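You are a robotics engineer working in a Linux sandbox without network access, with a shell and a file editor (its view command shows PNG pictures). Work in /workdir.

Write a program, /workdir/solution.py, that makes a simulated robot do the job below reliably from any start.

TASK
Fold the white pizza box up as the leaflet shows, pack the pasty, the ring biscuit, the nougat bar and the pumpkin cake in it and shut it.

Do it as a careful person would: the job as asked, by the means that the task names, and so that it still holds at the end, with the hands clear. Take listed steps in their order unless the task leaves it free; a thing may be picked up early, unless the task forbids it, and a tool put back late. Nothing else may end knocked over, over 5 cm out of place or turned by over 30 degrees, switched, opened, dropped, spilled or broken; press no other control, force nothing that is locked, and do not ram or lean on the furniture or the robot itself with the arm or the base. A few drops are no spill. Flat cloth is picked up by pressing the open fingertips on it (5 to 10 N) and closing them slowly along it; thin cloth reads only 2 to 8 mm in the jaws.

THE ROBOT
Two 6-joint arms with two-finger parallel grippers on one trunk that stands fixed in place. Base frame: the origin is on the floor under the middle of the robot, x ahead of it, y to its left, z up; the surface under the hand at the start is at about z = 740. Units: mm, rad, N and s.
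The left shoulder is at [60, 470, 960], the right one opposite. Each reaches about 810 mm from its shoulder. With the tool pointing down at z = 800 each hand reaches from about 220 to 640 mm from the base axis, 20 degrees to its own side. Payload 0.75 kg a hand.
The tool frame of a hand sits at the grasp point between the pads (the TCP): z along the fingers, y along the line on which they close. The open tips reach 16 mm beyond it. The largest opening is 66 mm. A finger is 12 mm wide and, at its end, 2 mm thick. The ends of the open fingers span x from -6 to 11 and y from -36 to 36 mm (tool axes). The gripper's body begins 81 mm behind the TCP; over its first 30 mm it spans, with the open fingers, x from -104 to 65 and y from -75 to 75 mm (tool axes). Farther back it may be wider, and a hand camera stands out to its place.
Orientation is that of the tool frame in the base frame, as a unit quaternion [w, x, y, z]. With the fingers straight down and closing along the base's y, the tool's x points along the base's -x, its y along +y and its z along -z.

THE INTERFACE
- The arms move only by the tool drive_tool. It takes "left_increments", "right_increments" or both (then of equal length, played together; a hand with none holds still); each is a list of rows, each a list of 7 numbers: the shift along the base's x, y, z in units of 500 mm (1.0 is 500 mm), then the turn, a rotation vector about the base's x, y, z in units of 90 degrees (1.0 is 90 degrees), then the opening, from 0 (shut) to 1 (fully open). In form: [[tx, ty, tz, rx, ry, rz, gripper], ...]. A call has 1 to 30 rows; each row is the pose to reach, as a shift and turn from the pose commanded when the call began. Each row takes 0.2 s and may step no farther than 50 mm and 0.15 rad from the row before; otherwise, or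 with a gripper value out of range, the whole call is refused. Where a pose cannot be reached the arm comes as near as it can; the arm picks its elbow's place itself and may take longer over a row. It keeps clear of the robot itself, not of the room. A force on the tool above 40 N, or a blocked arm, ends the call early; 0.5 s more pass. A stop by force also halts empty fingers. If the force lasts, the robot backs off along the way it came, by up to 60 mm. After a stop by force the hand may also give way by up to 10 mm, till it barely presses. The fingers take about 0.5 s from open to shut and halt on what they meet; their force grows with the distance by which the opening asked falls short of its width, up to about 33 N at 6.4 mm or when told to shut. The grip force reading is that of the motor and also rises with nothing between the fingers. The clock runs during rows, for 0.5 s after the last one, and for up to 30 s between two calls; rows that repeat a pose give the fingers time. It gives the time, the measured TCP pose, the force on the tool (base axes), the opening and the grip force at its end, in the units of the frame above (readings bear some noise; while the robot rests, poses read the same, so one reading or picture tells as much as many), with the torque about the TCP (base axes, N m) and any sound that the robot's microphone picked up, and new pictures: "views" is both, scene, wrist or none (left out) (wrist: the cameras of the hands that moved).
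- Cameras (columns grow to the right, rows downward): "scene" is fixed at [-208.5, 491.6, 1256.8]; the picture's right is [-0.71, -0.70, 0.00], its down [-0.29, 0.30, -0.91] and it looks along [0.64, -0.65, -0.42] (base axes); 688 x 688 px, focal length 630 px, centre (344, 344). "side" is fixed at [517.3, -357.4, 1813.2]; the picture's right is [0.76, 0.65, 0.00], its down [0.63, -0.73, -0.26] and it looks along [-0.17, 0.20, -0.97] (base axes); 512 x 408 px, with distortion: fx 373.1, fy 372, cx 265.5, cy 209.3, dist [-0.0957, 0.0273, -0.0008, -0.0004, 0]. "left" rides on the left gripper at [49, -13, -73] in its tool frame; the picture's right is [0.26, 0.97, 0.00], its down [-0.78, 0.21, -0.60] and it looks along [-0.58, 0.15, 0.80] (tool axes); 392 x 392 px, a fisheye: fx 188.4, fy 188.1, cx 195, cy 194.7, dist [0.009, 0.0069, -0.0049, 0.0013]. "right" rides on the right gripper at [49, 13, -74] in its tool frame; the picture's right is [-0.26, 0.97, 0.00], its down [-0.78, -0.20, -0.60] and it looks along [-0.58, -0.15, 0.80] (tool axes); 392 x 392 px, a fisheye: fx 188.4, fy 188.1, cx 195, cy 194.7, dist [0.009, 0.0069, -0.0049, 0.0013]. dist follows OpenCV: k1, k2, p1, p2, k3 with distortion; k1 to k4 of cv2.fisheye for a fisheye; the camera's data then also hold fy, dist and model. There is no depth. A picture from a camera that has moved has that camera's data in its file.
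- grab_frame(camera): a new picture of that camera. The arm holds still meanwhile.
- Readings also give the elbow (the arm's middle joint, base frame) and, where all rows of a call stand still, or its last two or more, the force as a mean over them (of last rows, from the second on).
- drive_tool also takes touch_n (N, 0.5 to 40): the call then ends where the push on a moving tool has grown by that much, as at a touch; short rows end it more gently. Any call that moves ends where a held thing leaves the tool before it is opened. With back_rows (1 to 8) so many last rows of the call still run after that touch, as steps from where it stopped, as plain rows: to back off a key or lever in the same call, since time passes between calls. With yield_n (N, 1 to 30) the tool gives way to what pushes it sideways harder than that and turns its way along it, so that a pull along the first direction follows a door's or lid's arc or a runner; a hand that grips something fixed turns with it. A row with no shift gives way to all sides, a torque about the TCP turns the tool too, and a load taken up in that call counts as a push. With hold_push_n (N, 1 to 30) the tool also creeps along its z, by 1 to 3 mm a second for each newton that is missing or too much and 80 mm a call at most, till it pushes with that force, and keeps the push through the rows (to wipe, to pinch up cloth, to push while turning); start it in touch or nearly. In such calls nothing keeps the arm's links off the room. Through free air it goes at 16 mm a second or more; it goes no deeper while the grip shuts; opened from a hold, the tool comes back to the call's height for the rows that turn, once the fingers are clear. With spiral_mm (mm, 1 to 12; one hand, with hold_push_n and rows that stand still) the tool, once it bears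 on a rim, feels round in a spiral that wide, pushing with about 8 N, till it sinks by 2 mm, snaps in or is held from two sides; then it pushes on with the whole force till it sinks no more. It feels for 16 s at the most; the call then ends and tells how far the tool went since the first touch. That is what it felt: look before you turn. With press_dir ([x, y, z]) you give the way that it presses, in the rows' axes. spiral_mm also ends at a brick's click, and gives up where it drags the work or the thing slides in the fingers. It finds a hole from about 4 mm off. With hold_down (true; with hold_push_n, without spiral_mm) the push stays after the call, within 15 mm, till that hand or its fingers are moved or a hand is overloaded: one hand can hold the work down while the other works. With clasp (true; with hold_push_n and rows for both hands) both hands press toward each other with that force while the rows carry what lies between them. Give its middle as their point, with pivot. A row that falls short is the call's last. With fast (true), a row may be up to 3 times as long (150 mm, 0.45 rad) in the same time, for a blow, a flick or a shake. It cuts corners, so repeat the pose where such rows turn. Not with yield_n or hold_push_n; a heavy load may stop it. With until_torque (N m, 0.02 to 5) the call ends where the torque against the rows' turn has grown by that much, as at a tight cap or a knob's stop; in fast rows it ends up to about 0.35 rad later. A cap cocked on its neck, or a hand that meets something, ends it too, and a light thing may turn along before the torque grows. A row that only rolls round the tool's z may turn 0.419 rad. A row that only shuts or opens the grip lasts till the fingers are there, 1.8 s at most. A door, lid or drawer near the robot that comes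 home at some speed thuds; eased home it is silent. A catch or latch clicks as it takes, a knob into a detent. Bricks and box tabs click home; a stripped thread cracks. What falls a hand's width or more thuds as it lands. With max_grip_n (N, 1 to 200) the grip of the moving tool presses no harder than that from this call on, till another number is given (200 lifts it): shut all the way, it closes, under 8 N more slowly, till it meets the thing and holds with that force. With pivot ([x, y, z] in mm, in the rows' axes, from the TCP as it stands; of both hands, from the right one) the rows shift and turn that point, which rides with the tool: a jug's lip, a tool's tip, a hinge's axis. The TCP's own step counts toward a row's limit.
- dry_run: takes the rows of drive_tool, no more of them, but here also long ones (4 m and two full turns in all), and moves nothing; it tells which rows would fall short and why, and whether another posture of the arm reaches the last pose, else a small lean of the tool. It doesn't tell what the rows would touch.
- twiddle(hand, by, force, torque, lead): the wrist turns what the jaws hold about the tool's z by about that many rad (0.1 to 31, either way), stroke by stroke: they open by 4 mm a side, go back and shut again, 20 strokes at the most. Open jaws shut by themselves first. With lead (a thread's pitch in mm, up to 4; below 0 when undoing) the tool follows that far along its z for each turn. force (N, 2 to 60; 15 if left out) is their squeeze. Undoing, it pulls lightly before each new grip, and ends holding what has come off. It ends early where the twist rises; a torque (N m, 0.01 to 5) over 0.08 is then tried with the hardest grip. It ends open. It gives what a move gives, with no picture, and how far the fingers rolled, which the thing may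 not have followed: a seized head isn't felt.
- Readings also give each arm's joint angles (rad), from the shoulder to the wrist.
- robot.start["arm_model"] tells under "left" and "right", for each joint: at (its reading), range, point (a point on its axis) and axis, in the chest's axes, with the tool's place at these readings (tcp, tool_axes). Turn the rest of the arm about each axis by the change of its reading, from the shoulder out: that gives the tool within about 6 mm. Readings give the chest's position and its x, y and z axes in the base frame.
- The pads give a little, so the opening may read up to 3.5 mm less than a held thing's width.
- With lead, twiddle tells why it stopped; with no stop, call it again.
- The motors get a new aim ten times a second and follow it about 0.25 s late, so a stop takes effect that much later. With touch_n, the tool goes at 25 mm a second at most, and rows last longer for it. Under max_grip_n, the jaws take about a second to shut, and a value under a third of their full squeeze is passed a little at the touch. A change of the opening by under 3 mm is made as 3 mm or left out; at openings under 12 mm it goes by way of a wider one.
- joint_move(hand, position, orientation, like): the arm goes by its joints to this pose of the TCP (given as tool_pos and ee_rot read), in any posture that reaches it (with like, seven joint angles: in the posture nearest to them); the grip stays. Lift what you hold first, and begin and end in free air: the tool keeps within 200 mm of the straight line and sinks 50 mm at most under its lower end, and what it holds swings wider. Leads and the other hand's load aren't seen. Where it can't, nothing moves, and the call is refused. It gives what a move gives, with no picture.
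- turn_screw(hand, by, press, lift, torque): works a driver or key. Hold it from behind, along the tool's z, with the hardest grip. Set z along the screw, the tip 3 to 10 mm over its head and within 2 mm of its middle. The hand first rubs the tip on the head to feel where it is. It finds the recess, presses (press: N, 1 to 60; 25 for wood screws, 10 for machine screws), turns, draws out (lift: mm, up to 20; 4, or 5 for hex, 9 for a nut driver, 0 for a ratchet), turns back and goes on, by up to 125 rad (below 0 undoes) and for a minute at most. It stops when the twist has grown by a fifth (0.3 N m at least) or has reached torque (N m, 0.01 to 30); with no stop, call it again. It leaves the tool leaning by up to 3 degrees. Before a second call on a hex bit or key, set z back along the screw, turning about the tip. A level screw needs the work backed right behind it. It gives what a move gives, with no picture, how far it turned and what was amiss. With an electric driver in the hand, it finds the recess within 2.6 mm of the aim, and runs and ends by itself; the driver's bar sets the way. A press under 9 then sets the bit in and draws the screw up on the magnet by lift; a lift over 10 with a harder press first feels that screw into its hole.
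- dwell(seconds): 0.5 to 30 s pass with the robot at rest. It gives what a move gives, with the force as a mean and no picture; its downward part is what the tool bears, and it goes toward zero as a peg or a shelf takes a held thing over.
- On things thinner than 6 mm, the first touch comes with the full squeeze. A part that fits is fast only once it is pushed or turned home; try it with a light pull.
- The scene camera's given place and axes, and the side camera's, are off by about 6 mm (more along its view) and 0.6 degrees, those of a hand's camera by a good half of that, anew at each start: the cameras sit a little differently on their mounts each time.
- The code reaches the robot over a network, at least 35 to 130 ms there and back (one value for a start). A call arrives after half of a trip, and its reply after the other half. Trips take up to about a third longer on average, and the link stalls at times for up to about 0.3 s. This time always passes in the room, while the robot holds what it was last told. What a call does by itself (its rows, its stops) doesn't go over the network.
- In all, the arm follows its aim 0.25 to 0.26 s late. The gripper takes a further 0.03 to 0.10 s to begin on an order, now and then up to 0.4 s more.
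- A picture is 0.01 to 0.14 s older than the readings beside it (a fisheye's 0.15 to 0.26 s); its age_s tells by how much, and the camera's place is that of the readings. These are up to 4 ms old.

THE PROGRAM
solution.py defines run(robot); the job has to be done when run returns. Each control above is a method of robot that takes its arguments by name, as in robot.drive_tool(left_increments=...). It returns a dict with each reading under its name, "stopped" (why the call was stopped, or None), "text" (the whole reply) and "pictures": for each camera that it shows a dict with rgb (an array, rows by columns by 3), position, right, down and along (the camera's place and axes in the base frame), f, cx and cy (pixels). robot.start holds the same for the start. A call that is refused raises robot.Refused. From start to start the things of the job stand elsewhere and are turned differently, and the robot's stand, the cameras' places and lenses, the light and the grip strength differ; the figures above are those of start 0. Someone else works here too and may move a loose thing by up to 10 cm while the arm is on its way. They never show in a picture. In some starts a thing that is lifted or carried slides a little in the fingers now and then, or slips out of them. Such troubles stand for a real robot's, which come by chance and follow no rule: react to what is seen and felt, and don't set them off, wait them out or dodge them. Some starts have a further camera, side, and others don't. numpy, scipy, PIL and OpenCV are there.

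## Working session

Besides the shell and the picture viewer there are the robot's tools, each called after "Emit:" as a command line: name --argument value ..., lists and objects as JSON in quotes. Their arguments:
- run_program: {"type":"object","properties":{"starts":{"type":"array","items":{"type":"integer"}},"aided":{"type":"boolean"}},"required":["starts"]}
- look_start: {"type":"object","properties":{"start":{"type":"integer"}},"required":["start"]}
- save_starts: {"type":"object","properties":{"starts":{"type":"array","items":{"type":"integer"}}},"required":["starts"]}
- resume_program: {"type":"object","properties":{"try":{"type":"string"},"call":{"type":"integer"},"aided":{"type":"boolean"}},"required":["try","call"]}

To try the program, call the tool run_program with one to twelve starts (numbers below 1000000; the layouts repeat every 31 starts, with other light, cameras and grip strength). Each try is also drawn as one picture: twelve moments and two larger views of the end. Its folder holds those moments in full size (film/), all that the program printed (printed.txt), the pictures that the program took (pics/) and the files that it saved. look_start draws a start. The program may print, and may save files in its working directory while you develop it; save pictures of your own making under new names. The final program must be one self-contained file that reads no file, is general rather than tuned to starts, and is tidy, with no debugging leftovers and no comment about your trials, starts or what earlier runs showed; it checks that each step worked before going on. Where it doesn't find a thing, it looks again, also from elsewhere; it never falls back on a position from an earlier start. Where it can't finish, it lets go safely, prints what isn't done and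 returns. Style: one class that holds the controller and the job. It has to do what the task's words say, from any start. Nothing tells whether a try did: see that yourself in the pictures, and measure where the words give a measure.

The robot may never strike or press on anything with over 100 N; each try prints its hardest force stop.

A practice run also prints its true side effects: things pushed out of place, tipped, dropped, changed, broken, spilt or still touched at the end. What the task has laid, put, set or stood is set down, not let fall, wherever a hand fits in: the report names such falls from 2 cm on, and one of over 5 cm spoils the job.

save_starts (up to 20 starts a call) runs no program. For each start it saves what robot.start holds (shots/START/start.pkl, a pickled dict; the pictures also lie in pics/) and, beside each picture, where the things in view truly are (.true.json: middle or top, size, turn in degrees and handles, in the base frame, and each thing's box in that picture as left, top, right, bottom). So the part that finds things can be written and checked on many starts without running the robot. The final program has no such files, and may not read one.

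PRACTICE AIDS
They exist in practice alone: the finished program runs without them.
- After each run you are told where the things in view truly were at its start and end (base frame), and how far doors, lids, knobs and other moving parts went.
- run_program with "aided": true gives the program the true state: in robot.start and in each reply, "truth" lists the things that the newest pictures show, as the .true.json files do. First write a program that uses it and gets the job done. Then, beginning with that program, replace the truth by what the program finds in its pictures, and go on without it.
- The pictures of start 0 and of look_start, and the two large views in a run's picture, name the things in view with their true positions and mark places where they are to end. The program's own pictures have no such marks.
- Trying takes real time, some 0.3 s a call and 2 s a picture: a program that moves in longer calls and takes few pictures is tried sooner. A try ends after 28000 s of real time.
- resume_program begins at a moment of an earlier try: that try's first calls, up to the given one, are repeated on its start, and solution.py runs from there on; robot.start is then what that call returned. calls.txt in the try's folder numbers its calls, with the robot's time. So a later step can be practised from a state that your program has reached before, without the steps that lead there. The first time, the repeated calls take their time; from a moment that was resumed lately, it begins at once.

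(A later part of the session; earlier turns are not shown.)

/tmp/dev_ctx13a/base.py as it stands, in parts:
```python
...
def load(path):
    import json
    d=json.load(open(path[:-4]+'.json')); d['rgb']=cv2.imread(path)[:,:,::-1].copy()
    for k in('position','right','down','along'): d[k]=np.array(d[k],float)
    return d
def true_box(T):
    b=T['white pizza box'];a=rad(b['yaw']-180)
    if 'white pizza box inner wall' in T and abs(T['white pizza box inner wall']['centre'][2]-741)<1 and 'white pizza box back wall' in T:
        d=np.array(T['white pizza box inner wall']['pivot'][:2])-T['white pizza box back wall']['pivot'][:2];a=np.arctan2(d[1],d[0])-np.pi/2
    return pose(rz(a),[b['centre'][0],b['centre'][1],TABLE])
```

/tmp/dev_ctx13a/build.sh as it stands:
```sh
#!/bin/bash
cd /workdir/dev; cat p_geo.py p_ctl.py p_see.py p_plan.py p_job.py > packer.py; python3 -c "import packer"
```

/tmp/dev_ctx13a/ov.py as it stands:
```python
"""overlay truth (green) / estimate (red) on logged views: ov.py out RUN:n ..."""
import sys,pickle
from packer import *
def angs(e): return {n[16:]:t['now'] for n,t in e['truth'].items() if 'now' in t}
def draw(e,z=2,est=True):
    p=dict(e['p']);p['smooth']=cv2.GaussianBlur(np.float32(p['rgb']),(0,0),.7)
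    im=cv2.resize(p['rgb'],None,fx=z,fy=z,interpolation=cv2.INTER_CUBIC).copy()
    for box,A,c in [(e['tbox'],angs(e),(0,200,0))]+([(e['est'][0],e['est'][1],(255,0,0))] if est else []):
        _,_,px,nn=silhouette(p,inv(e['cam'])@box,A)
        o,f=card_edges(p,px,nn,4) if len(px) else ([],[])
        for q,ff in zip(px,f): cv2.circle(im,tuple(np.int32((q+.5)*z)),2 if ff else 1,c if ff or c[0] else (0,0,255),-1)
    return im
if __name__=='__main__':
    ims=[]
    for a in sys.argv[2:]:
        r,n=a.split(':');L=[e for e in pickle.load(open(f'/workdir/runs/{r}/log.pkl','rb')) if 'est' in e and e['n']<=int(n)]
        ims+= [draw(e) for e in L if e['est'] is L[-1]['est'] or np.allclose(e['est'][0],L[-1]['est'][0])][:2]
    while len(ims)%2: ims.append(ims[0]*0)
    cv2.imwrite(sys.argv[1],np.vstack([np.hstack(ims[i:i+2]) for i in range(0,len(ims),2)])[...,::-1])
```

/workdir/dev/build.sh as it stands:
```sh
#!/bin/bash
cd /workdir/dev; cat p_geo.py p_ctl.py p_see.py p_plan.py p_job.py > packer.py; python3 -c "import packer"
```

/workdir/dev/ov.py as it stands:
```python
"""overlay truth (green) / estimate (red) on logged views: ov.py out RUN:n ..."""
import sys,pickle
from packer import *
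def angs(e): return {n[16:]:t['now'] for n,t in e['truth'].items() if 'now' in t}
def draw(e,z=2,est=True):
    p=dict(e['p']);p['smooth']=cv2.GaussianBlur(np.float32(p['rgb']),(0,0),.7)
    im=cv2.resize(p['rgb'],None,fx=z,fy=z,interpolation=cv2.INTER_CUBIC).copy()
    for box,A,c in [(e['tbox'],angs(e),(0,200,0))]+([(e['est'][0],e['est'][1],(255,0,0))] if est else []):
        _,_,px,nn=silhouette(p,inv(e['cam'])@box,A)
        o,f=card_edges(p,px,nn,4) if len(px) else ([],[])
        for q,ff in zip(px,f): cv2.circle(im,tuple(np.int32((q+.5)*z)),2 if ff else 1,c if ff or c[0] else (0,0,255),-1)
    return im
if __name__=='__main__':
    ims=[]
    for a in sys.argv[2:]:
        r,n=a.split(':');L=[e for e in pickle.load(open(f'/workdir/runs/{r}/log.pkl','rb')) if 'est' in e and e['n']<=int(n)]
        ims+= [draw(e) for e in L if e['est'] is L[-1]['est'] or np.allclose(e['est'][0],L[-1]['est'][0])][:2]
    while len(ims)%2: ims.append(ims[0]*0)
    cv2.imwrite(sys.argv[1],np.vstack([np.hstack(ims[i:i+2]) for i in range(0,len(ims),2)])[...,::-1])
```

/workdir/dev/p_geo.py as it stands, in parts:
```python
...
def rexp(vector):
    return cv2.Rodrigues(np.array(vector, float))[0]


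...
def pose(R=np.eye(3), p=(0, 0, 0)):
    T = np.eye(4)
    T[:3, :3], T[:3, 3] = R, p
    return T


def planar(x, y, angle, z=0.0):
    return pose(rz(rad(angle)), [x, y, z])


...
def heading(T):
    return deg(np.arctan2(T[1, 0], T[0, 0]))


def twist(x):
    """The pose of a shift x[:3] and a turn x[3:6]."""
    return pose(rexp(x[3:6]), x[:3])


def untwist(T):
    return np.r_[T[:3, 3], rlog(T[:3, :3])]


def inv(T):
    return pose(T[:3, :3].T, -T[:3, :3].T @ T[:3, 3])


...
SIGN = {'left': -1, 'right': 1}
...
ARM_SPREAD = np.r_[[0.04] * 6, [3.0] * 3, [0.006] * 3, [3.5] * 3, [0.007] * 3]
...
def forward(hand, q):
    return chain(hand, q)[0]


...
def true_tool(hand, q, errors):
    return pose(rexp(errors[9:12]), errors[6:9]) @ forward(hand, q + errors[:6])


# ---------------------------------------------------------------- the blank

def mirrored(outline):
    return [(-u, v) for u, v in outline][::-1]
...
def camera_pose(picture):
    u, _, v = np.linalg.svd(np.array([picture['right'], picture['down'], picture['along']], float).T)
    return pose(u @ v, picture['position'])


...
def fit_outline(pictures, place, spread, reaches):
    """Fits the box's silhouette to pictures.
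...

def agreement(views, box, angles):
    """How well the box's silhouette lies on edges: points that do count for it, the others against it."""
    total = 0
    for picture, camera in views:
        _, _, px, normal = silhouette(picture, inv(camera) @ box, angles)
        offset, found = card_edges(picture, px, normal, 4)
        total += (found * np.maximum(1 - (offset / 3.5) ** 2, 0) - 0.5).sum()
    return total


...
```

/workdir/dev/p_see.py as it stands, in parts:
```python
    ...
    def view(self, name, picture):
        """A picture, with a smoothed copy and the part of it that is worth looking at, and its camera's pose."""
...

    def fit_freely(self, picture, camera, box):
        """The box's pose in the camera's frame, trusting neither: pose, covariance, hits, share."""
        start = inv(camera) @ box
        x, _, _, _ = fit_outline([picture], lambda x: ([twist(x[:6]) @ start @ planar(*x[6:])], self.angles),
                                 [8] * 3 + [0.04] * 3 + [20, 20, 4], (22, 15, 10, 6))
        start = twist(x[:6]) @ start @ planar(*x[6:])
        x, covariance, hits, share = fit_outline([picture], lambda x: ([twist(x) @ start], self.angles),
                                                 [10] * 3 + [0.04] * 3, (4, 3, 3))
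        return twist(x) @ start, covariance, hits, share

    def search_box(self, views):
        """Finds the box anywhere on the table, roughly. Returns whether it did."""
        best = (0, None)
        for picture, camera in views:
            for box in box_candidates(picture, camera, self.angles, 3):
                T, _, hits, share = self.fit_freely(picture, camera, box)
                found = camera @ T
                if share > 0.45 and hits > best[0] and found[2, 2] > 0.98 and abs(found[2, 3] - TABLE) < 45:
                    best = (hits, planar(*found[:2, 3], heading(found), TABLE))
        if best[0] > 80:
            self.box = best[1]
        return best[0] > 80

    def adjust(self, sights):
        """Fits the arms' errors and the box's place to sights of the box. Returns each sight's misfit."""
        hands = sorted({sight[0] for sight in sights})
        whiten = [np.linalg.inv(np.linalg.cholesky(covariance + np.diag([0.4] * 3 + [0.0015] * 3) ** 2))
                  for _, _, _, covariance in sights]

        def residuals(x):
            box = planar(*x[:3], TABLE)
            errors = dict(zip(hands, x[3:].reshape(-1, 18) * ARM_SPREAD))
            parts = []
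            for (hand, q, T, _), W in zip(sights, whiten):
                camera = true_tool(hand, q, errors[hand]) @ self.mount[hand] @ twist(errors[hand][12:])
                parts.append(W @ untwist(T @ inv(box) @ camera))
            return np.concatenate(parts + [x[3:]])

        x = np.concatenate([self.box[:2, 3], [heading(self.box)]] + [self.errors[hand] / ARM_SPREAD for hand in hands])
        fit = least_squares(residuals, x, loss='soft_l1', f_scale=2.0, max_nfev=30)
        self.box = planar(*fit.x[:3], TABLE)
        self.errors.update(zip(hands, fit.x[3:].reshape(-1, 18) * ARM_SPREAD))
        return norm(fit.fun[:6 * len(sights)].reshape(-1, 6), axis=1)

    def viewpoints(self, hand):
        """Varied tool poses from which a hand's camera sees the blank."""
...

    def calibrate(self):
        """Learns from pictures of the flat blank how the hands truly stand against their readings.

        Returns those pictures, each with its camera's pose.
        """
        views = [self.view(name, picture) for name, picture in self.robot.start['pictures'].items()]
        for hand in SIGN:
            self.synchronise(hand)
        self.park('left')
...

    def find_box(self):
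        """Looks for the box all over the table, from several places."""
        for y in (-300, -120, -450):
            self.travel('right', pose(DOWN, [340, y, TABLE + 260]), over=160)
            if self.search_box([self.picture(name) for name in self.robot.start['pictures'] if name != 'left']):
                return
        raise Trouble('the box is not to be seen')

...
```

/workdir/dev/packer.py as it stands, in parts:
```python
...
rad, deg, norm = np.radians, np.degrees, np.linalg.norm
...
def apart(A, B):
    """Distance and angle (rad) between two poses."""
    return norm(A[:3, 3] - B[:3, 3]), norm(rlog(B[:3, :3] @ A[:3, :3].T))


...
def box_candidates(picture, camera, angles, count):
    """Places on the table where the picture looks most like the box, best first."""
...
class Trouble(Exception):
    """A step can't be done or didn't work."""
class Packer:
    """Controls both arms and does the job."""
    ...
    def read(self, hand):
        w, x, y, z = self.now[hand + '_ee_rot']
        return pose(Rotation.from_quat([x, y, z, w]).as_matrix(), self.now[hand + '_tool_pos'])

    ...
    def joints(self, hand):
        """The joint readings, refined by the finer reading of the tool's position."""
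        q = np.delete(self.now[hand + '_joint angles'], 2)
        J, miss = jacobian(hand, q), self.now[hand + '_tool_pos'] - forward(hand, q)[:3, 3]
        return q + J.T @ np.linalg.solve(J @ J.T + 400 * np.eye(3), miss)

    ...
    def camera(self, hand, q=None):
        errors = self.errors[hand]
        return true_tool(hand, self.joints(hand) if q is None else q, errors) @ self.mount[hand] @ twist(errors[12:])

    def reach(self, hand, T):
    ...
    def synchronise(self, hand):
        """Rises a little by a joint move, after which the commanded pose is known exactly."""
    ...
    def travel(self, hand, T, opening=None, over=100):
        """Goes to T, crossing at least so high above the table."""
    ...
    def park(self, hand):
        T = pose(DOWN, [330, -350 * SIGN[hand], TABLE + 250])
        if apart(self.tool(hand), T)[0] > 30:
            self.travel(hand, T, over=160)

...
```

```bash
cd /workdir/dev; cp -r /workdir/dev /tmp/dev_ctx14a; python - <<'E'
import re
s=open('p_see.py').read()
a=s.index('    def calibrate(self):');b=s.index('    def find_box(self):')
s=s[:a]+'''    def fit_arm(self, hand, shots):
        """Roughly fits an arm's errors to all pictures of its camera at once, from several guesses if need be."""
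        def place(guess, x):
            box = self.box @ planar(*x[:3])
            return [inv(hand_camera(hand, q, guess + x[3:], self.mount[hand])) @ box for _, q in shots], self.angles

        spread, best = np.r_[(8, 8, 1) if hand == 'right' else (0.1,) * 3, ARM_SPREAD], (-1,)
        for guess in [np.zeros(18), *np.random.default_rng(0).normal(0, ARM_SPREAD / 2, (8, 18))]:
            x, _, _, share = fit_outline([picture for picture, _ in shots], partial(place, guess), spread,
                                         (32, 24, 16, 10, 6, 4))
            if share > best[0]:
                best = (share, self.box @ planar(*x[:3]), guess + x[3:])
            if share > 0.75:
                break
        _, self.box, self.errors[hand] = best

    def sights(self, hand, shots):
        """Where each picture that shows the blank well has it, in the camera's frame."""
        for picture, q in shots:
            start = inv(self.camera(hand, q)) @ self.box
            x, covariance, hits, share = fit_outline([picture], lambda x: ([twist(x) @ start], self.angles),
                                                     [10] * 3 + [0.04] * 3, (6, 4, 3, 3))
            if hits > 50 and share > 0.55:
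                yield hand, q, twist(x) @ start, covariance

    def calibrate(self):
        """Learns from pictures of the flat blank how the hands truly stand against their readings.

        Returns those pictures, each with its camera's pose.
        """
        views = [self.view(name, picture) for name, picture in self.robot.start['pictures'].items()]
        for hand in SIGN:
            self.synchronise(hand)
        self.park('left')
        if self.box is not None or not self.search_box(views):
            self.find_box()
        shots, sights = {'right': [], 'left': []}, []
        for hand in shots:
            for T in self.viewpoints(hand):
                self.travel(hand, T)
                shots[hand].append((self.picture(hand)[0], self.joints(hand)))
                if len(shots[hand]) == 4:
                    self.fit_arm(hand, shots[hand])
            self.park(hand)
            self.fit_arm(hand, shots[hand])
            sights += self.sights(hand, shots[hand])
        good = [sight for sight, miss in zip(sights, self.adjust(sights) if sights else []) if miss < 6]
        if any(sum(sight[0] == hand for sight in good) < least for hand, least in (('right', 9), ('left', 5))):
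            self.errors = {hand: np.zeros(18) for hand in SIGN}
            raise Trouble('the pictures of the blank do not agree')
        self.adjust(good)
        return [(picture, self.camera(hand, q)) for hand in shots for picture, q in shots[hand]]

'''+s[b:]
s=s.replace('''                camera = true_tool(hand, q, errors[hand]) @ self.mount[hand] @ twist(errors[hand][12:])
                parts.append(W @ untwist(T @ inv(box) @ camera))''','''                parts.append(W @ untwist(T @ inv(box) @ hand_camera(hand, q, errors[hand], self.mount[hand])))''')
open('p_see.py','w').write(s)
s=open('p_ctl.py').read()
s=s.replace('''        errors = self.errors[hand]
        return true_tool(hand, self.joints(hand) if q is None else q, errors) @ self.mount[hand] @ twist(errors[12:])
''','''        return hand_camera(hand, self.joints(hand) if q is None else q, self.errors[hand], self.mount[hand])
''')
open('p_ctl.py','w').write(s)
s=open('p_geo.py').read()
s=s.replace('''    return pose(rexp(errors[9:12]), errors[6:9]) @ forward(hand, q + errors[:6])
''','''    return pose(rexp(errors[9:12]), errors[6:9]) @ forward(hand, q + errors[:6])


def hand_camera(hand, q, errors, mount):
    return true_tool(hand, q, errors) @ mount @ twist(errors[12:])
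''')
open('p_geo.py','w').write(s)
E
sh build.sh; cat > t36.py <<'E'
import sys,pickle,time
import packer
from packer import *
import base
np.set_printoptions(precision=1,suppress=True,linewidth=200)
C=pickle.load(open('/tmp/cals.pkl','rb'));seen=set();k=int(sys.argv[1]);i=0
fo=packer.fit_outline;rec=[]
def spy(pics,*a):
    r=fo(pics,*a)
    if len(pics)>1: rec.append(f'{r[3]:.2f}')
    return r
packer.fit_outline=spy
for run,L in reversed(C.items()):
    s=int(run.split('start')[1])
    if s in seen: continue
    seen.add(s);i+=1
    if i%2!=k: continue
    t=time.time();rec.clear()
    P=Packer.__new__(Packer);P.angles={};P.box=L[0]['box'];P.errors={h:np.zeros(18) for h in SIGN};P.mount={}
    shots={'right':[],'left':[]};sights=[]
    for e in L:
        p=dict(e['p']);p['smooth']=cv2.GaussianBlur(np.float32(p['rgb']),(0,0),.7);h=e['name']
        shots[h].append((p,e['q'][h]));P.mount.setdefault(h,inv(forward(h,e['q'][h]))@camera_pose(p))
    for h in shots:
        P.fit_arm(h,shots[h][:4]);rec.append('>');P.fit_arm(h,shots[h]);rec.append('|');sights+=P.sights(h,shots[h])
    m=P.adjust(sights);good=[x for x,y in zip(sights,m) if y<6];m2=P.adjust(good)
    tb=base.true_box(L[0]['truth'])
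    print(s,''.join(rec),[sum(x[0]==h for x in good) for h in shots],len(sights),f'{m2.mean():.1f} {m2.max():.1f}',P.box[:2,3]-tb[:2,3],round(heading(P.box)-heading(tb),1),f'{time.time()-t:.0f}s',flush=True)
E
(python t36.py 0 > /tmp/o0 2>&1 &  python t36.py 1 > /tmp/o1 2>&1; wait; cat /tmp/o0 /tmp/o1)
```

```text
364 0.480.480.500.510.500.480.460.480.47>0.91|0.82>0.85| [12, 8] 20 1.3 4.4 [1.3 4.9] 0.8 5s
361 0.86>0.93|0.78>0.80| [12, 6] 19 1.2 2.0 [10.1 -0.4] 0.0 3s
359 0.89>0.92|0.81>0.81| [12, 7] 19 1.0 2.1 [10.4  3.4] 0.2 3s
356 0.95>0.93|0.94>0.91| [12, 8] 20 1.4 3.0 [-2. -2.] -0.5 3s
353 0.97>0.97|0.93>0.95| [12, 8] 20 0.9 1.8 [-3.1  1.8] 0.1 3s
345 0.80>0.92|0.610.620.610.610.610.610.610.600.61>0.480.490.480.470.480.480.490.470.47| [12, 2] 18 1.1 1.5 [2.1 2. ] 0.1 10s
323 0.99>0.99|0.99>0.99| [12, 8] 20 0.9 1.7 [1.1 5.1] 0.9 3s
319 0.99>0.97|0.97>0.97| [12, 8] 20 1.2 2.0 [-2.6  1.6] 0.0 3s
312 0.79>0.88|0.78>0.78| [12, 7] 19 1.6 3.6 [-4.9  4.5] 0.8 3s
8 0.78>0.85|0.82>0.81| [12, 7] 19 1.1 1.9 [-3.   0.3] -0.5 3s
5 0.96>0.97|0.95>0.94| [12, 8] 20 0.9 1.5 [-0.3  2.2] 0.2 3s
24 0.92>0.91|0.90>0.89| [12, 8] 20 1.2 2.2 [-3.2  6.2] 0.7 3s
13 0.93>0.97|0.85>0.89| [12, 8] 20 0.8 1.3 [0.7 3.6] 0.5 3s
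17 0.99>0.99|0.98>0.98| [12, 8] 20 1.0 1.8 [-0.2  2.4] 0.7 3s
3 0.98>0.97|0.94>0.92| [12, 8] 20 1.0 2.0 [-3.8 -0.5] -0.1 3s
27 0.85>0.91|0.83>0.83| [12, 7] 19 1.0 1.9 [-0.8  0.9] 0.2 3s
20 0.98>0.98|0.95>0.95| [12, 8] 20 1.1 2.1 [11.2 -0.3] 0.1 3s
366 0.91>0.94|0.88>0.89| [12, 8] 20 1.2 3.1 [8.9 5.4] 1.2 3s
362 0.98>0.99|1.00>0.99| [12, 8] 20 0.9 1.9 [1.1 4.6] 0.3 3s
360 0.92>0.96|0.89>0.92| [12, 8] 20 1.0 1.7 [ 0.3 -6.5] -1.1 3s
357 0.97>0.96|0.94>0.93| [12, 8] 20 1.2 2.6 [-3.4 -1.7] -0.1 3s
355 0.98>0.97|0.98>0.99| [12, 8] 20 1.3 2.4 [-7.2 -5.4] -1.1 3s
347 0.99>0.96|0.370.99>0.390.400.390.400.400.400.390.390.40| [12, 1] 15 1.6 3.5 [10.2 -2.7] -0.9 8s
334 0.80>0.85|0.82>0.83| [12, 8] 20 1.2 2.4 [-2.1  5.9] 0.5 3s
320 0.92>0.95|0.87>0.85| [12, 8] 20 1.1 1.8 [ 8.7 -0.7] 0.2 3s
313 0.89>0.95|0.85>0.86| [12, 8] 20 0.9 1.4 [-3.5 -1.4] -0.2 3s
310 0.99>0.99|0.98>0.99| [12, 8] 20 1.2 2.0 [2.7 1.3] 0.3 3s
7 0.93>0.93|0.93>0.95| [12, 8] 20 1.0 1.9 [8.5 1. ] 0.2 3s
30 0.76>0.83|0.83>0.83| [12, 6] 18 1.0 1.9 [3.1 0.8] 0.1 3s
22 0.88>0.93|0.91>0.89| [12, 8] 20 1.2 1.8 [7.2 2.1] 0.7 3s
1 0.99>0.99|0.99>0.98| [12, 8] 20 1.1 2.0 [-6.2 -3.1] -0.6 3s
11 0.92>0.96|0.88>0.88| [12, 8] 20 1.0 1.7 [-1.4 -3.7] -0.7 3s
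29 0.96>0.97|0.700.91>0.480.490.490.330.320.600.440.300.31| [12, 8] 20 0.8 1.4 [-2.8 -5.4] -0.7 7s
23 0.680.670.670.680.670.80>0.91|0.75>0.76| [12, 8] 20 1.7 4.6 [3.1 3.4] 0.7 4s
0 0.77>0.86|0.77>0.730.730.730.730.730.730.740.730.73| [12, 7] 19 1.2 3.4 [2.6 1.7] 0.3 6s
```

```bash
cd /workdir/dev; cat > t37.py <<'E'
"""per-view global search strategies, zero errors"""
import sys,pickle,time
import packer
from packer import *
np.set_printoptions(precision=1,suppress=True,linewidth=200)
C=pickle.load(open('/tmp/cals.pkl','rb'))
def fit(p,start,reaches):
    x,_,_,_=fit_outline([p],lambda x:([twist(x[:6])@start@planar(*x[6:])],{}),[8]*3+[.04]*3+[20,20,4],reaches)
    start=twist(x[:6])@start@planar(*x[6:])
    x,c,h,s=fit_outline([p],lambda x:([twist(x)@start],{}),[10]*3+[.04]*3,(4,3,3))
    return twist(x)@start,c,h,s
for run in sys.argv[1:]:
    L=C[run];print(run)
    for e in L[:4]+L[12:]:
        p=dict(e['p']);p['smooth']=cv2.GaussianBlur(np.float32(p['rgb']),(0,0),.7);cam=camera_pose(p);start=inv(cam)@L[0]['box']
        t=time.time();a=fit(p,start,(22,15,10,6));t1=time.time()
        B=[fit(p,twist([0,0,0,u,v,0])@start,(12,8,6)) for u,v in product((-.09,0,.09),repeat=2)];b=max(B,key=lambda r:r[2]*r[3]);t2=time.time()
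        Cc=[fit(p,inv(cam)@bb,(12,8,6)) for bb in box_candidates(p,cam,{},3)];c=max(Cc,key=lambda r:r[2]*r[3],default=a);t3=time.time()
        print('  ',e['name'][0],*[f'{r[2]:4d} {r[3]:.2f} {deg(apart(r[0],start)[1]):4.1f} |' for r in(a,b,c)],sum(r[2]*r[3]>.9*b[2]*b[3] for r in B),f'{t1-t:.2f} {t2-t1:.2f} {t3-t2:.2f}')
E
python t37.py 098_start345 098_start347 090_start29 098_start364
```

```text
098_start345
   r  160 0.90  6.0 |  161 0.91  6.0 |  161 0.91  6.0 | 6 0.05 0.30 0.21
   r  104 0.76  5.7 |  105 0.77  5.7 |   24 0.17 23.6 | 4 0.04 0.30 0.18
   r   70 0.41 10.4 |  129 0.74  6.6 |   27 0.21 10.1 | 4 0.04 0.31 0.18
   r   97 0.75  4.9 |   98 0.75  5.4 |   52 0.44  8.0 | 4 0.04 0.29 0.18
   l   88 0.54 12.0 |  113 0.70  3.2 |   48 0.30 10.2 | 1 0.04 0.30 0.18
   l   93 1.00  3.8 |   93 1.00  3.8 |   52 0.46  4.3 | 4 0.04 0.29 0.18
   l  102 0.88  3.7 |  102 0.87  3.7 |  102 0.89  3.7 | 4 0.04 0.30 0.19
   l   86 0.69  8.8 |  102 0.89  4.0 |  100 0.86  3.9 | 2 0.04 0.30 0.19
   l   85 1.00  4.1 |   85 1.00  4.1 |   85 1.00  4.1 | 4 0.04 0.30 0.18
   l   44 0.53  7.7 |   53 0.72  3.8 |   15 0.19 23.1 | 1 0.04 0.28 0.18
   l   69 0.59  8.0 |   76 0.67  8.8 |   68 0.59  8.0 | 2 0.04 0.30 0.18
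   l   92 0.70  6.7 |  125 0.93  3.9 |  125 0.95  3.8 | 3 0.04 0.31 0.20
098_start347
   r  182 0.98  9.6 |  184 0.99  9.6 |  184 0.98  9.6 | 4 0.05 0.32 0.20
   r  128 0.98  8.5 |  129 0.98  8.5 |   67 0.55 14.5 | 3 0.04 0.31 0.19
   r  213 1.00 10.2 |  213 1.00 10.2 |  211 0.99 10.2 | 2 0.05 0.34 0.21
   r  126 1.00  8.5 |  125 0.99  8.5 |   52 0.35 15.6 | 3 0.05 0.31 0.19
   l   81 0.56  8.0 |  145 0.99  5.1 |   58 0.39  9.6 | 4 0.04 0.31 0.19
   l  121 1.00  5.7 |  121 1.00  5.7 |  121 1.00  5.7 | 2 0.04 0.30 0.18
   l  178 1.00  6.1 |  178 1.00  6.1 |  178 1.00  6.1 | 4 0.04 0.32 0.19
   l   91 0.58  7.0 |  161 0.99  6.0 |   54 0.50 10.4 | 5 0.04 0.31 0.18
   l   76 0.61 10.9 |  122 0.98  5.5 |   77 0.61 10.8 | 5 0.04 0.30 0.16
   l   83 0.72  7.1 |  105 0.97  5.8 |   34 0.32 10.9 | 1 0.04 0.30 0.18
   l   85 0.64 11.2 |  153 0.99  4.8 |  149 1.00  4.8 | 3 0.04 0.29 0.18
   l  148 0.99  6.2 |  149 1.00  6.2 |   61 0.48  9.3 | 4 0.04 0.30 0.18
090_start29
   r  167 0.99  4.4 |  167 0.99  4.4 |  167 0.99  4.4 | 6 0.04 0.30 0.18
   r   58 0.39  7.4 |  118 0.85  5.2 |   57 0.39 14.9 | 2 0.04 0.29 0.18
   r  192 0.98  3.2 |  191 0.98  3.2 |   27 0.27 18.7 | 4 0.04 0.30 0.18
   r  117 0.97  5.1 |  119 0.98  5.2 |   75 0.49 16.0 | 5 0.04 0.29 0.19
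   l   60 0.40  4.3 |  128 0.85  3.7 |   46 0.33 19.1 | 2 0.04 0.33 0.18
   l   96 0.96  3.5 |   97 0.99  3.5 |   96 0.97  3.5 | 4 0.04 0.29 0.18
   l  153 0.93  3.4 |  154 0.93  3.4 |   58 0.31 20.9 | 3 0.04 0.32 0.20
   l   71 0.47  5.0 |  129 0.89  3.6 |   39 0.28 18.8 | 2 0.04 0.32 0.19
   l  125 0.94  3.6 |  125 0.94  3.6 |   97 0.68  2.9 | 4 0.04 0.30 0.19
   l   94 0.62  4.0 |  118 0.90  3.6 |   40 0.31 19.8 | 2 0.04 0.28 0.17
   l  114 0.90  3.7 |  118 0.91  3.9 |  118 0.90  3.8 | 4 0.04 0.27 0.18
   l   40 0.29  6.6 |  104 0.84  3.8 |   42 0.37 17.9 | 4 0.04 0.27 0.17
098_start364
   r   99 0.44  4.1 |  139 0.59  6.5 |  144 0.62  5.8 | 2 0.04 0.29 0.18
   r   89 0.69  3.7 |   90 0.71  3.7 |   87 0.62  4.4 | 2 0.04 0.29 0.17
   r  181 0.81  4.9 |  181 0.81  4.9 |  182 0.81  4.9 | 2 0.04 0.30 0.19
   r  100 0.79  2.7 |  108 0.83  3.9 |   58 0.45  3.4 | 2 0.04 0.29 0.18
   l   86 0.53  5.8 |  108 0.73  2.2 |   93 0.61  4.3 | 1 0.04 0.29 0.18
   l  104 0.95  2.0 |  104 0.96  2.0 |  104 0.96  2.0 | 3 0.04 0.28 0.17
   l  147 0.96  1.9 |  148 0.96  1.9 |  147 0.96  1.9 | 4 0.04 0.30 0.18
   l  122 0.85  2.6 |  121 0.82  2.7 |  121 0.83  2.7 | 5 0.04 0.29 0.15
   l  128 0.97  2.2 |  129 0.97  2.2 |  129 0.97  2.2 | 6 0.04 0.29 0.18
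   l   62 0.74  2.3 |   63 0.79  2.4 |   23 0.21 53.1 | 3 0.04 0.27 0.17
   l  119 0.95  2.2 |  120 0.97  2.2 |  120 0.96  2.2 | 4 0.04 0.28 0.18
   l   70 0.55  2.8 |  119 0.96  2.5 |  118 0.94  2.5 | 3 0.04 0.28 0.18
```

```bash
cd /workdir/dev; python - <<'E'
s=open('p_see.py').read()
a=s.index('    def fit_arm(self');b=s.index('    def find_box(self):')
s=s[:a]+'''    def sight(self, hand, picture, q):
        """A list of where a hand's picture has the blank in the camera's frame; empty if it doesn't show it well."""
        start = inv(self.camera(hand, q)) @ self.box
        seen, covariance, hits, share = max((fit_freely(picture, twist([0, 0, 0, *turn, 0]) @ start, self.angles)
                                             for turn in product((-0.14, -0.07, 0, 0.07, 0.14), repeat=2)),
                                            key=lambda fit: fit[2] * fit[3])
        return [(hand, q, seen, covariance)] if hits > 50 and share > 0.65 else []

    def calibrate(self):
        """Learns from pictures of the flat blank how the hands truly stand against their readings.

        Returns those pictures, each with its camera's pose.
        """
        self.errors = {hand: np.zeros(18) for hand in SIGN}
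        views = [self.view(name, picture) for name, picture in self.robot.start['pictures'].items()]
        for hand in SIGN:
            self.synchronise(hand)
        self.park('left')
        if self.box is not None or not self.search_box(views):
            self.find_box()
        shots, sights = [], []
        for hand in ('right', 'left'):
            for T in self.viewpoints(hand):
                self.travel(hand, T)
                shots.append((hand, self.picture(hand)[0], self.joints(hand)))
                sights += self.sight(*shots[-1])
                self.adjust(sights)
            self.park(hand)
        sights = [sight for shot in shots for sight in self.sight(*shot)]
        for limit in (12, 6):
            sights = [sight for sight, miss in zip(sights, self.adjust(sights)) if miss < limit]
        if any(sum(sight[0] == hand for sight in sights) < least for hand, least in (('right', 9), ('left', 5))):
            raise Trouble('the pictures of the blank do not agree')
        self.adjust(sights)
        return [(picture, self.camera(hand, q)) for hand, picture, q in shots]

'''+s[b:]
a=s.index('    def fit_freely(self');b=s.index('    def search_box(self')
s=s[:a]+s[b:]
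s=s.replace("T, _, hits, share = self.fit_freely(picture, camera, box)","T, _, hits, share = fit_freely(picture, inv(camera) @ box, self.angles)")
s=s.replace('''        hands = sorted({sight[0] for sight in sights})
''','''        if not sights:
            return []
        hands = sorted({sight[0] for sight in sights})
''')
open('p_see.py','w').write(s)
s=open('p_geo.py').read()
s=s.replace('''def agreement(views, box, angles):''','''def fit_freely(picture, T, angles):
    """The box's pose in the camera's frame, from a rough guess T: pose, covariance, hits, share."""
    x, _, _, _ = fit_outline([picture], lambda x: ([twist(x[:6]) @ T @ planar(*x[6:])], angles),
                             [8] * 3 + [0.04] * 3 + [20, 20, 4], (12, 8, 6))
    start = twist(x[:6]) @ T @ planar(*x[6:])
    x, covariance, hits, share = fit_outline([picture], lambda x: ([twist(x) @ start], angles),
                                             [10] * 3 + [0.04] * 3, (4, 3, 3))
    return twist(x) @ start, covariance, hits, share


def agreement(views, box, angles):''')
open('p_geo.py','w').write(s)
s=open('t36.py').read()
a=s.index("    shots={'right'");b=s.index("    tb=base")
s=s[:a]+'''    shots=[];sights=[]
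    for e in L:
        p=dict(e['p']);p['smooth']=cv2.GaussianBlur(np.float32(p['rgb']),(0,0),.7);h=e['name']
        shots.append((h,p,e['q'][h]));P.mount.setdefault(h,inv(forward(h,e['q'][h]))@camera_pose(p))
        sights+=P.sight(*shots[-1]);P.adjust(sights)
    n1=len(sights);sights=[x for shot in shots for x in P.sight(*shot)];good=sights
    for limit in (12,6): good=[x for x,y in zip(good,P.adjust(good)) if y<limit]
    m2=P.adjust(good);shots=['right','left'];rec.append(str(n1))
'''+s[b:]
open('t36.py','w').write(s)
E
sh build.sh; (python t36.py 0 > /tmp/o0 2>&1 &  python t36.py 1 > /tmp/o1 2>&1; wait; cat /tmp/o0 /tmp/o1)
```

```text
Still running in the background as job /tmp/bash_jobs.1000/de10c0836793 (pid 16503).
```

```bash
cd /workdir/runs; for s in 361 357 364 353 355 362; do echo == $s; grep -v "^#" 098_start$s/out.txt | cut -c1-110 | head -42; done
```

```text
== 361
gauge [10.  -0.4] -0.2
move [ 379. -198.] -16 [ 400. -196.] 5 left side
move [ 394. -197.] 5 [ 400. -244.] -10 right side
loc 391 [-0.6 -6.6  0.1] 0.66 F26>15
loc 405 [ -0.3 -13.9   0.2] 0.65 F37>17
check 407 right 247 0.22
again 407 the box is not where it was
loc 416 [-2.3 -8.   0.1] 0.75 Ls82>79 Rs82>83 Lf86>79 Lb87>87 Rf88>78 Rb81>87 A80>91 F37>23
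loc 433 [ -3.7 -16.5  -0.1] 0.66 F47>25
check 435 right 238 0.27
again 435 the box is not where it was
loc 444 [ -2.5 -12.8  -0. ] 0.71 Ls80>75 Rs80>81 Lf86>60 Lb87>87 Rf88>74 Rb81>83 A71>84 F47>29
check 446 right 235 0.48
loc 458 [ -2.3 -20.2   0.3] 0.66 F41>13
check 460 right 227 0.21
loc 488 [ -2.8 -18.2  -0. ] 0.66 F41>15
check 490 right 228 0.22
loc 503 [-1.3 -6.9  0. ] 0.70 F30>17
loc 517 [-1.6 -7.   0.3] 0.77 F41>29
loc 532 [ -2.6 -12.    0. ] 0.72 F45>26
check 534 right 238 0.49
loc 548 [ -3.4 -12.9   0.1] 0.74 F47>29
check 550 right 237 0.53
loc 564 [ -4.  -24.    0.5] 0.67 F51>19
check 566 right 238 0.24
loc 593 [-1.8 -7.1 -0.1] 0.73 F35>23
loc 608 [-1.5 -5.2  0.1] 0.76 F41>32
again 617 the front wall does not come up
poor 0.59
loc 632 [0.6 0.2 0.2] 0.84 Ls82>84 Rs82>80 Lf86>47 Lb87>93 Rf88>84 Rb81>84 A70>68 F44>41
poor 0.62
loc 652 [ 0.  -1.8  0.3] 0.78 Ls81>83 Rs82>81 Lf86>36 Lb87>100 Rf88>64 Rb81>96 A71>68 F44>38
loc 656 [-0.  -8.1 -0.3] 0.85
move [ 364. -377.] -7 [ 400. -196.] -0 left side
loc 667 [ 1.3 -6.8  0. ] 0.87
check 670 right 130 0.18
again 670 the box is not where it was
loc 679 [ 0.2 -0.1  0.1] 0.68 Ls82>81 Rs82>81 Lf86>35 Lb87>92 Rf88>68 Rb81>100 A71>61 F42>40 B0>13
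TEXT 719 heard: click, click
move [ 392. -192.] -1 [ 440. -136.] -15 right side
move [ 429. -140.] -16 [ 400. -196.] 5 right side
poor 0.48
== 357
gauge [-3.7 -2. ] 0.0
move [ 379. -179.] -6 [ 400. -196.] 5 left side
STOP 155 row 2 (right hand): F at 40 N 
again 155 the right hand was held up
move [ 392. -193.] 4 [ 410. -244.] -10 right side
loc 435 [-1.1 -4.3 -0.1] 0.76 F22>15
move [ 400. -276.] -6 [ 400. -196.] -0 right side
TEXT 529 heard: click, click
move [ 398. -197.] -0 [ 430. -244.] 25 front wall
loc 602 [ 1.3 -0.7 -0.3] 0.94 Lw9>22
move [ 414. -244.] 24 [ 400. -196.] 5 front wall
move [ 401. -194.] 6 [330. -88.] 15 front wall
kept False tip [ 376.3 -114.4  814.2] lean 25 g 66.0 0.1 [355.0, -61.0, 752.0] 116.0 173  inbox [24.9 14.1 12.
tray [-0.  0.] [493.3 253.3] 170 [499.0, 248.0] 80.0
tray [0. 0.] [468.7 250.4] 172 [479.0, 258.0] 80.0
tray [-0.  0.] [444.7 274.4] 170 [455.0, 269.0] 81.0
tray [0. 0.] [424.7 270.4] 172 [433.0, 278.0] 80.0
tray [ 0. -0.] [400.7 294.4] 170 [410.0, 289.0] 80.0
spot 931 pump 150 0.5 [121.2  85.7] -86
tray [0. 0.] [341.4 330.1] 170 [400.0, 305.0] 76.0
tray [ 0. -0.] [364.6 306.2] 166 [380.0, 314.0] 76.0
tray [0. 0.] [420.6 370.2] 78 [361.0, 321.0] 77.0
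again 989 the pumpkin cake can not be reached
loc 996 [0.1 1.7 0.4] 0.81 P59>47 K27>20 L-2>5
tray [0. 0.] [404.6 378.2] 78 [343.0, 328.0] 78.0
tray [0. 0.] [384.5 386.1] 78 [325.0, 335.0] 80.0
tray [-0.  0.] [364.5 394. ] 80 [305.0, 340.0] 83.0
tray [0. 0.] [344.5 401.9] 82 [289.0, 345.0] 86.0
tray [0. 0.] [340.5 425.7] 86 [287.0, 362.0] 93.0
tray [-0.  0.] [333.7 451.3] 94 [296.0, 375.0] 107.0
spot 1086 pump 150 0.5 [-198.7  202.9] -19
spot 1095 pump 350 0.8 [-423.1  376.6] -19
spot 1107 pump 150 0.6 [-334.   328.9] 67
spot 1116 pump 350 0.6 [-447.7  381.9] -19
tray [-0.  0.] [330.2 406.4] 18 [291.0, 395.0] 110.0
spot 1147 pump 150 0.4 [-144.1  279.6] -23
spot 1156 pump 350 0.8 [-75.1 262.3] -1
spot 1168 pump 150 0.6 [-385.5  394.2] -23
spot 1177 pump 350 0.6 [-449.5  419.3] -23
spot 1189 pump 150 0.7 [-391.3  393.4] -23
spot 1198 pump 350 0.7 [-129.4  277.8] -23
again 1198 the pumpkin cake is not to be seen
== 364
gauge [0.9 7. ] 1.0
move [ 439. -208.] -2 [ 410. -208.] 0 right side
move [ 407. -209.] -0 [ 440. -220.] 20 right side
move [ 443. -227.] 21 [ 410. -196.] -0 right side
STOP 551 row 2 (right hand): F at 40 N 
again 551 the right hand was held up
loc 560 [ -1.7 -34.2   0. ] 0.65 Ls89>89 Rs89>90 Lf89>71 Lb86>87 Rf89>79 Rb82>87 A71>77 F84>26 B52>34
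STOP 572 row 4 (left hand): F at 47 N 
again 572 the left hand was held up
poor 0.37
loc 591 [ 0.6  0.1 -0.1] 0.86 Ls81>81 Rs81>79 Lf83>65 Lb86>91 Rf87>87 Rb81>86 A63>75 F42>40 B44>28
TEXT 635 heard: click, click
move [ 401. -200.] 0 [ 440. -280.] 20 front wall
loc 709 [ 1.8 -0.2 -0. ] 0.94 Lw14>24
move [ 427. -281.] 19 [ 410. -196.] -0 front wall
move [ 408. -195.] 1 [350. -64.] -0 left side
move [349. -64.] 0 [ 410. -196.] 0 left side
loc 1060 [-3.1  0.5  0.3] 0.78 P89>55 L92>93
== 353
gauge [-2.9  1.7] 0.0
STOP 371 row 1 (right hand): F at 42 N 
again 371 the right hand was held up
loc 381 [-0.7 -6.4 -0.1] 0.83 Ls82>79 Rs81>82 Lf86>71 Lb83>87 Rf87>67 Rb82>83 A88>94 F21>9
move [ 376. -285.] -14 [ 400. -196.] 0 left side
TEXT 468 heard: click, click
move [ 398. -197.] -0 [ 440. -136.] -15 right side
move [ 432. -137.] -16 [ 400. -196.] 5 right side
move [ 398. -188.] 4 [320. -88.] 10 front wall
tray [0. 0.] [423.9 142.7] 164 [430.0, 136.0] 75.0
tray [0. 0.] [476. 102.] 164 [476.0, 107.0] 75.0
loc 888 [ 0.4 -0.   0.2] 0.92 P89>56 L91>92
== 355
gauge [-7.3 -5.8] -1.2
move [ 349. -247.] -3 [ 400. -244.] -3 None
move [ 386. -248.] -3 [ 410. -244.] -10 right side
loc 444 [-1.5 -4.   0.1] 0.85 F24>16
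STOP 454 row 5 (right hand): F at 40 N 
again 454 the right hand was held up
move [ 401. -257.] -8 [ 400. -184.] -0 right side
TEXT 532 heard: click, click
move [ 398. -185.] -3 [ 460. -160.] -20 right side
move [ 450. -165.] -21 [ 400. -196.] 5 right side
tray [ 10. -50.] [414.3 225.1] 6 [416.0, 211.0] -82.0
move [ 394. -193.] 3 [340. -76.] 10 front wall
move [339. -75.] 9 [ 400. -196.] 5 front wall
tray [ 0. 20.] [456. 102.] 6 [456.0, 121.0] -82.0
loc 966 [-0.3  1.1  0.1] 0.95 P88>55 L91>93
== 362
gauge [1.1 4.3] 0.4
move [ 500. -262.] -9 [ 380. -232.] -0 right side
STOP 184 row 2 (right hand): F at 40 N 
again 184 the right hand was held up
move [ 359. -238.] 1 [ 410. -244.] -10 left side
loc 442 [-1.3 -5.2  0.1] 0.85 F23>13
move [ 403. -262.] -7 [ 400. -196.] -0 right side
TEXT 531 heard: click, click
move [ 396. -196.] -1 [ 400. -256.] 25 front wall
again 798 the right lid wing does not come up
move [ 378. -239.] 22 [ 400. -196.] 5 front wall
tray [100.  60.] [440.9 279.5] 54 [449.0, 259.0] 146.0
move [ 400. -194.] 5 [340. -76.] 10 front wall
move [339. -76.] 10 [ 400. -196.] 5 front wall
tray [-30. -20.] [452. 150.] 54 [457.0, 163.0] 148.0
tray [ 10. -40.] [452. 150.] 54 [456.0, 148.0] 148.0
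loc 1227 [0.3 0.6 0.2] 0.95 P89>56 L91>92
```

```bash
cd /workdir/dev; sed -i 's/\[:2\]$/[:3]/; s/while len(ims)%2/while len(ims)%3/; s/ims\[i:i+2\]) for i in range(0,len(ims),2)/ims[i:i+3]) for i in range(0,len(ims),3)/' ov.py; python ov.py /tmp/a.png 098_start361:405 098_start353:381; python -c "
import cv2;a=cv2.imread('/tmp/a.png');cv2.imwrite('/tmp/a.png',cv2.resize(a,None,fx=.8,fy=.8,interpolation=cv2.INTER_AREA))"; cat /tmp/o0 /tmp/o1
```

```text
364 19 [11, 7] 19 1.6 5.3 [2.1 5.1] 0.7 38s
361 19 [12, 6] 19 1.3 2.4 [ 9.9 -0.7] -0.0 39s
359 19 [12, 7] 19 1.1 2.1 [10.6  3.6] 0.2 39s
356 20 [12, 8] 20 1.4 3.5 [-2.  -1.7] -0.5 38s
353 20 [12, 8] 20 1.0 1.8 [-3.2  1.8] 0.1 37s
345 20 [12, 7] 20 1.1 1.6 [1.5 2.9] 0.2 38s
323 20 [12, 8] 20 1.0 1.8 [1.1 5. ] 0.9 37s
319 20 [12, 8] 20 1.2 2.0 [-2.8  1.3] -0.0 40s
312 18 [12, 6] 18 1.6 3.4 [-5.2  4.4] 0.8 40s
8 19 [12, 7] 19 1.3 2.8 [-3.1  0.2] -0.5 40s
5 20 [12, 8] 20 0.9 1.6 [-0.4  2.1] 0.2 39s
24 20 [12, 8] 20 1.4 2.4 [-2.8  6.2] 0.7 38s
13 20 [12, 8] 20 0.9 1.3 [1.2 4.2] 0.6 37s
17 20 [12, 8] 20 1.1 1.8 [-0.3  2.3] 0.7 37s
3 20 [12, 8] 20 1.0 2.1 [-3.7 -0.2] -0.1 37s
27 19 [12, 7] 19 1.1 2.0 [-0.4  1.2] 0.2 39s
366 20 [12, 8] 20 1.3 3.6 [8.8 5.7] 1.2 38s
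362 20 [12, 8] 20 1.0 1.9 [1.  4.6] 0.3 38s
360 20 [12, 8] 20 1.1 1.7 [ 0.2 -6.6] -1.1 38s
357 20 [12, 8] 20 1.3 2.6 [-3.2 -1.8] -0.1 38s
355 20 [12, 8] 20 1.3 2.4 [-7.5 -5.6] -1.1 37s
347 20 [12, 8] 20 1.2 3.5 [4. 1.] 0.1 38s
334 19 [11, 8] 19 1.3 2.5 [-3.2  5.9] 0.4 38s
320 20 [12, 8] 20 1.1 1.9 [ 8.9 -0.5] 0.3 41s
313 20 [12, 8] 20 0.9 1.4 [-3.1 -1. ] -0.2 39s
310 20 [12, 8] 20 1.2 2.1 [2.6 1.5] 0.3 39s
7 20 [12, 8] 20 1.1 2.2 [8.7 0.7] 0.2 38s
30 17 [10, 6] 16 1.0 1.7 [2.9 1. ] 0.0 35s
22 20 [12, 8] 20 1.2 2.1 [7.2 2.3] 0.7 37s
1 20 [12, 8] 20 1.2 2.0 [-6.1 -2.7] -0.6 36s
11 20 [12, 8] 20 1.1 2.1 [-1.5 -3.6] -0.7 36s
29 20 [12, 8] 20 0.9 1.8 [-2.1 -4.6] -0.7 38s
23 19 [11, 7] 18 1.7 5.3 [3.  2.6] 0.7 39s
```

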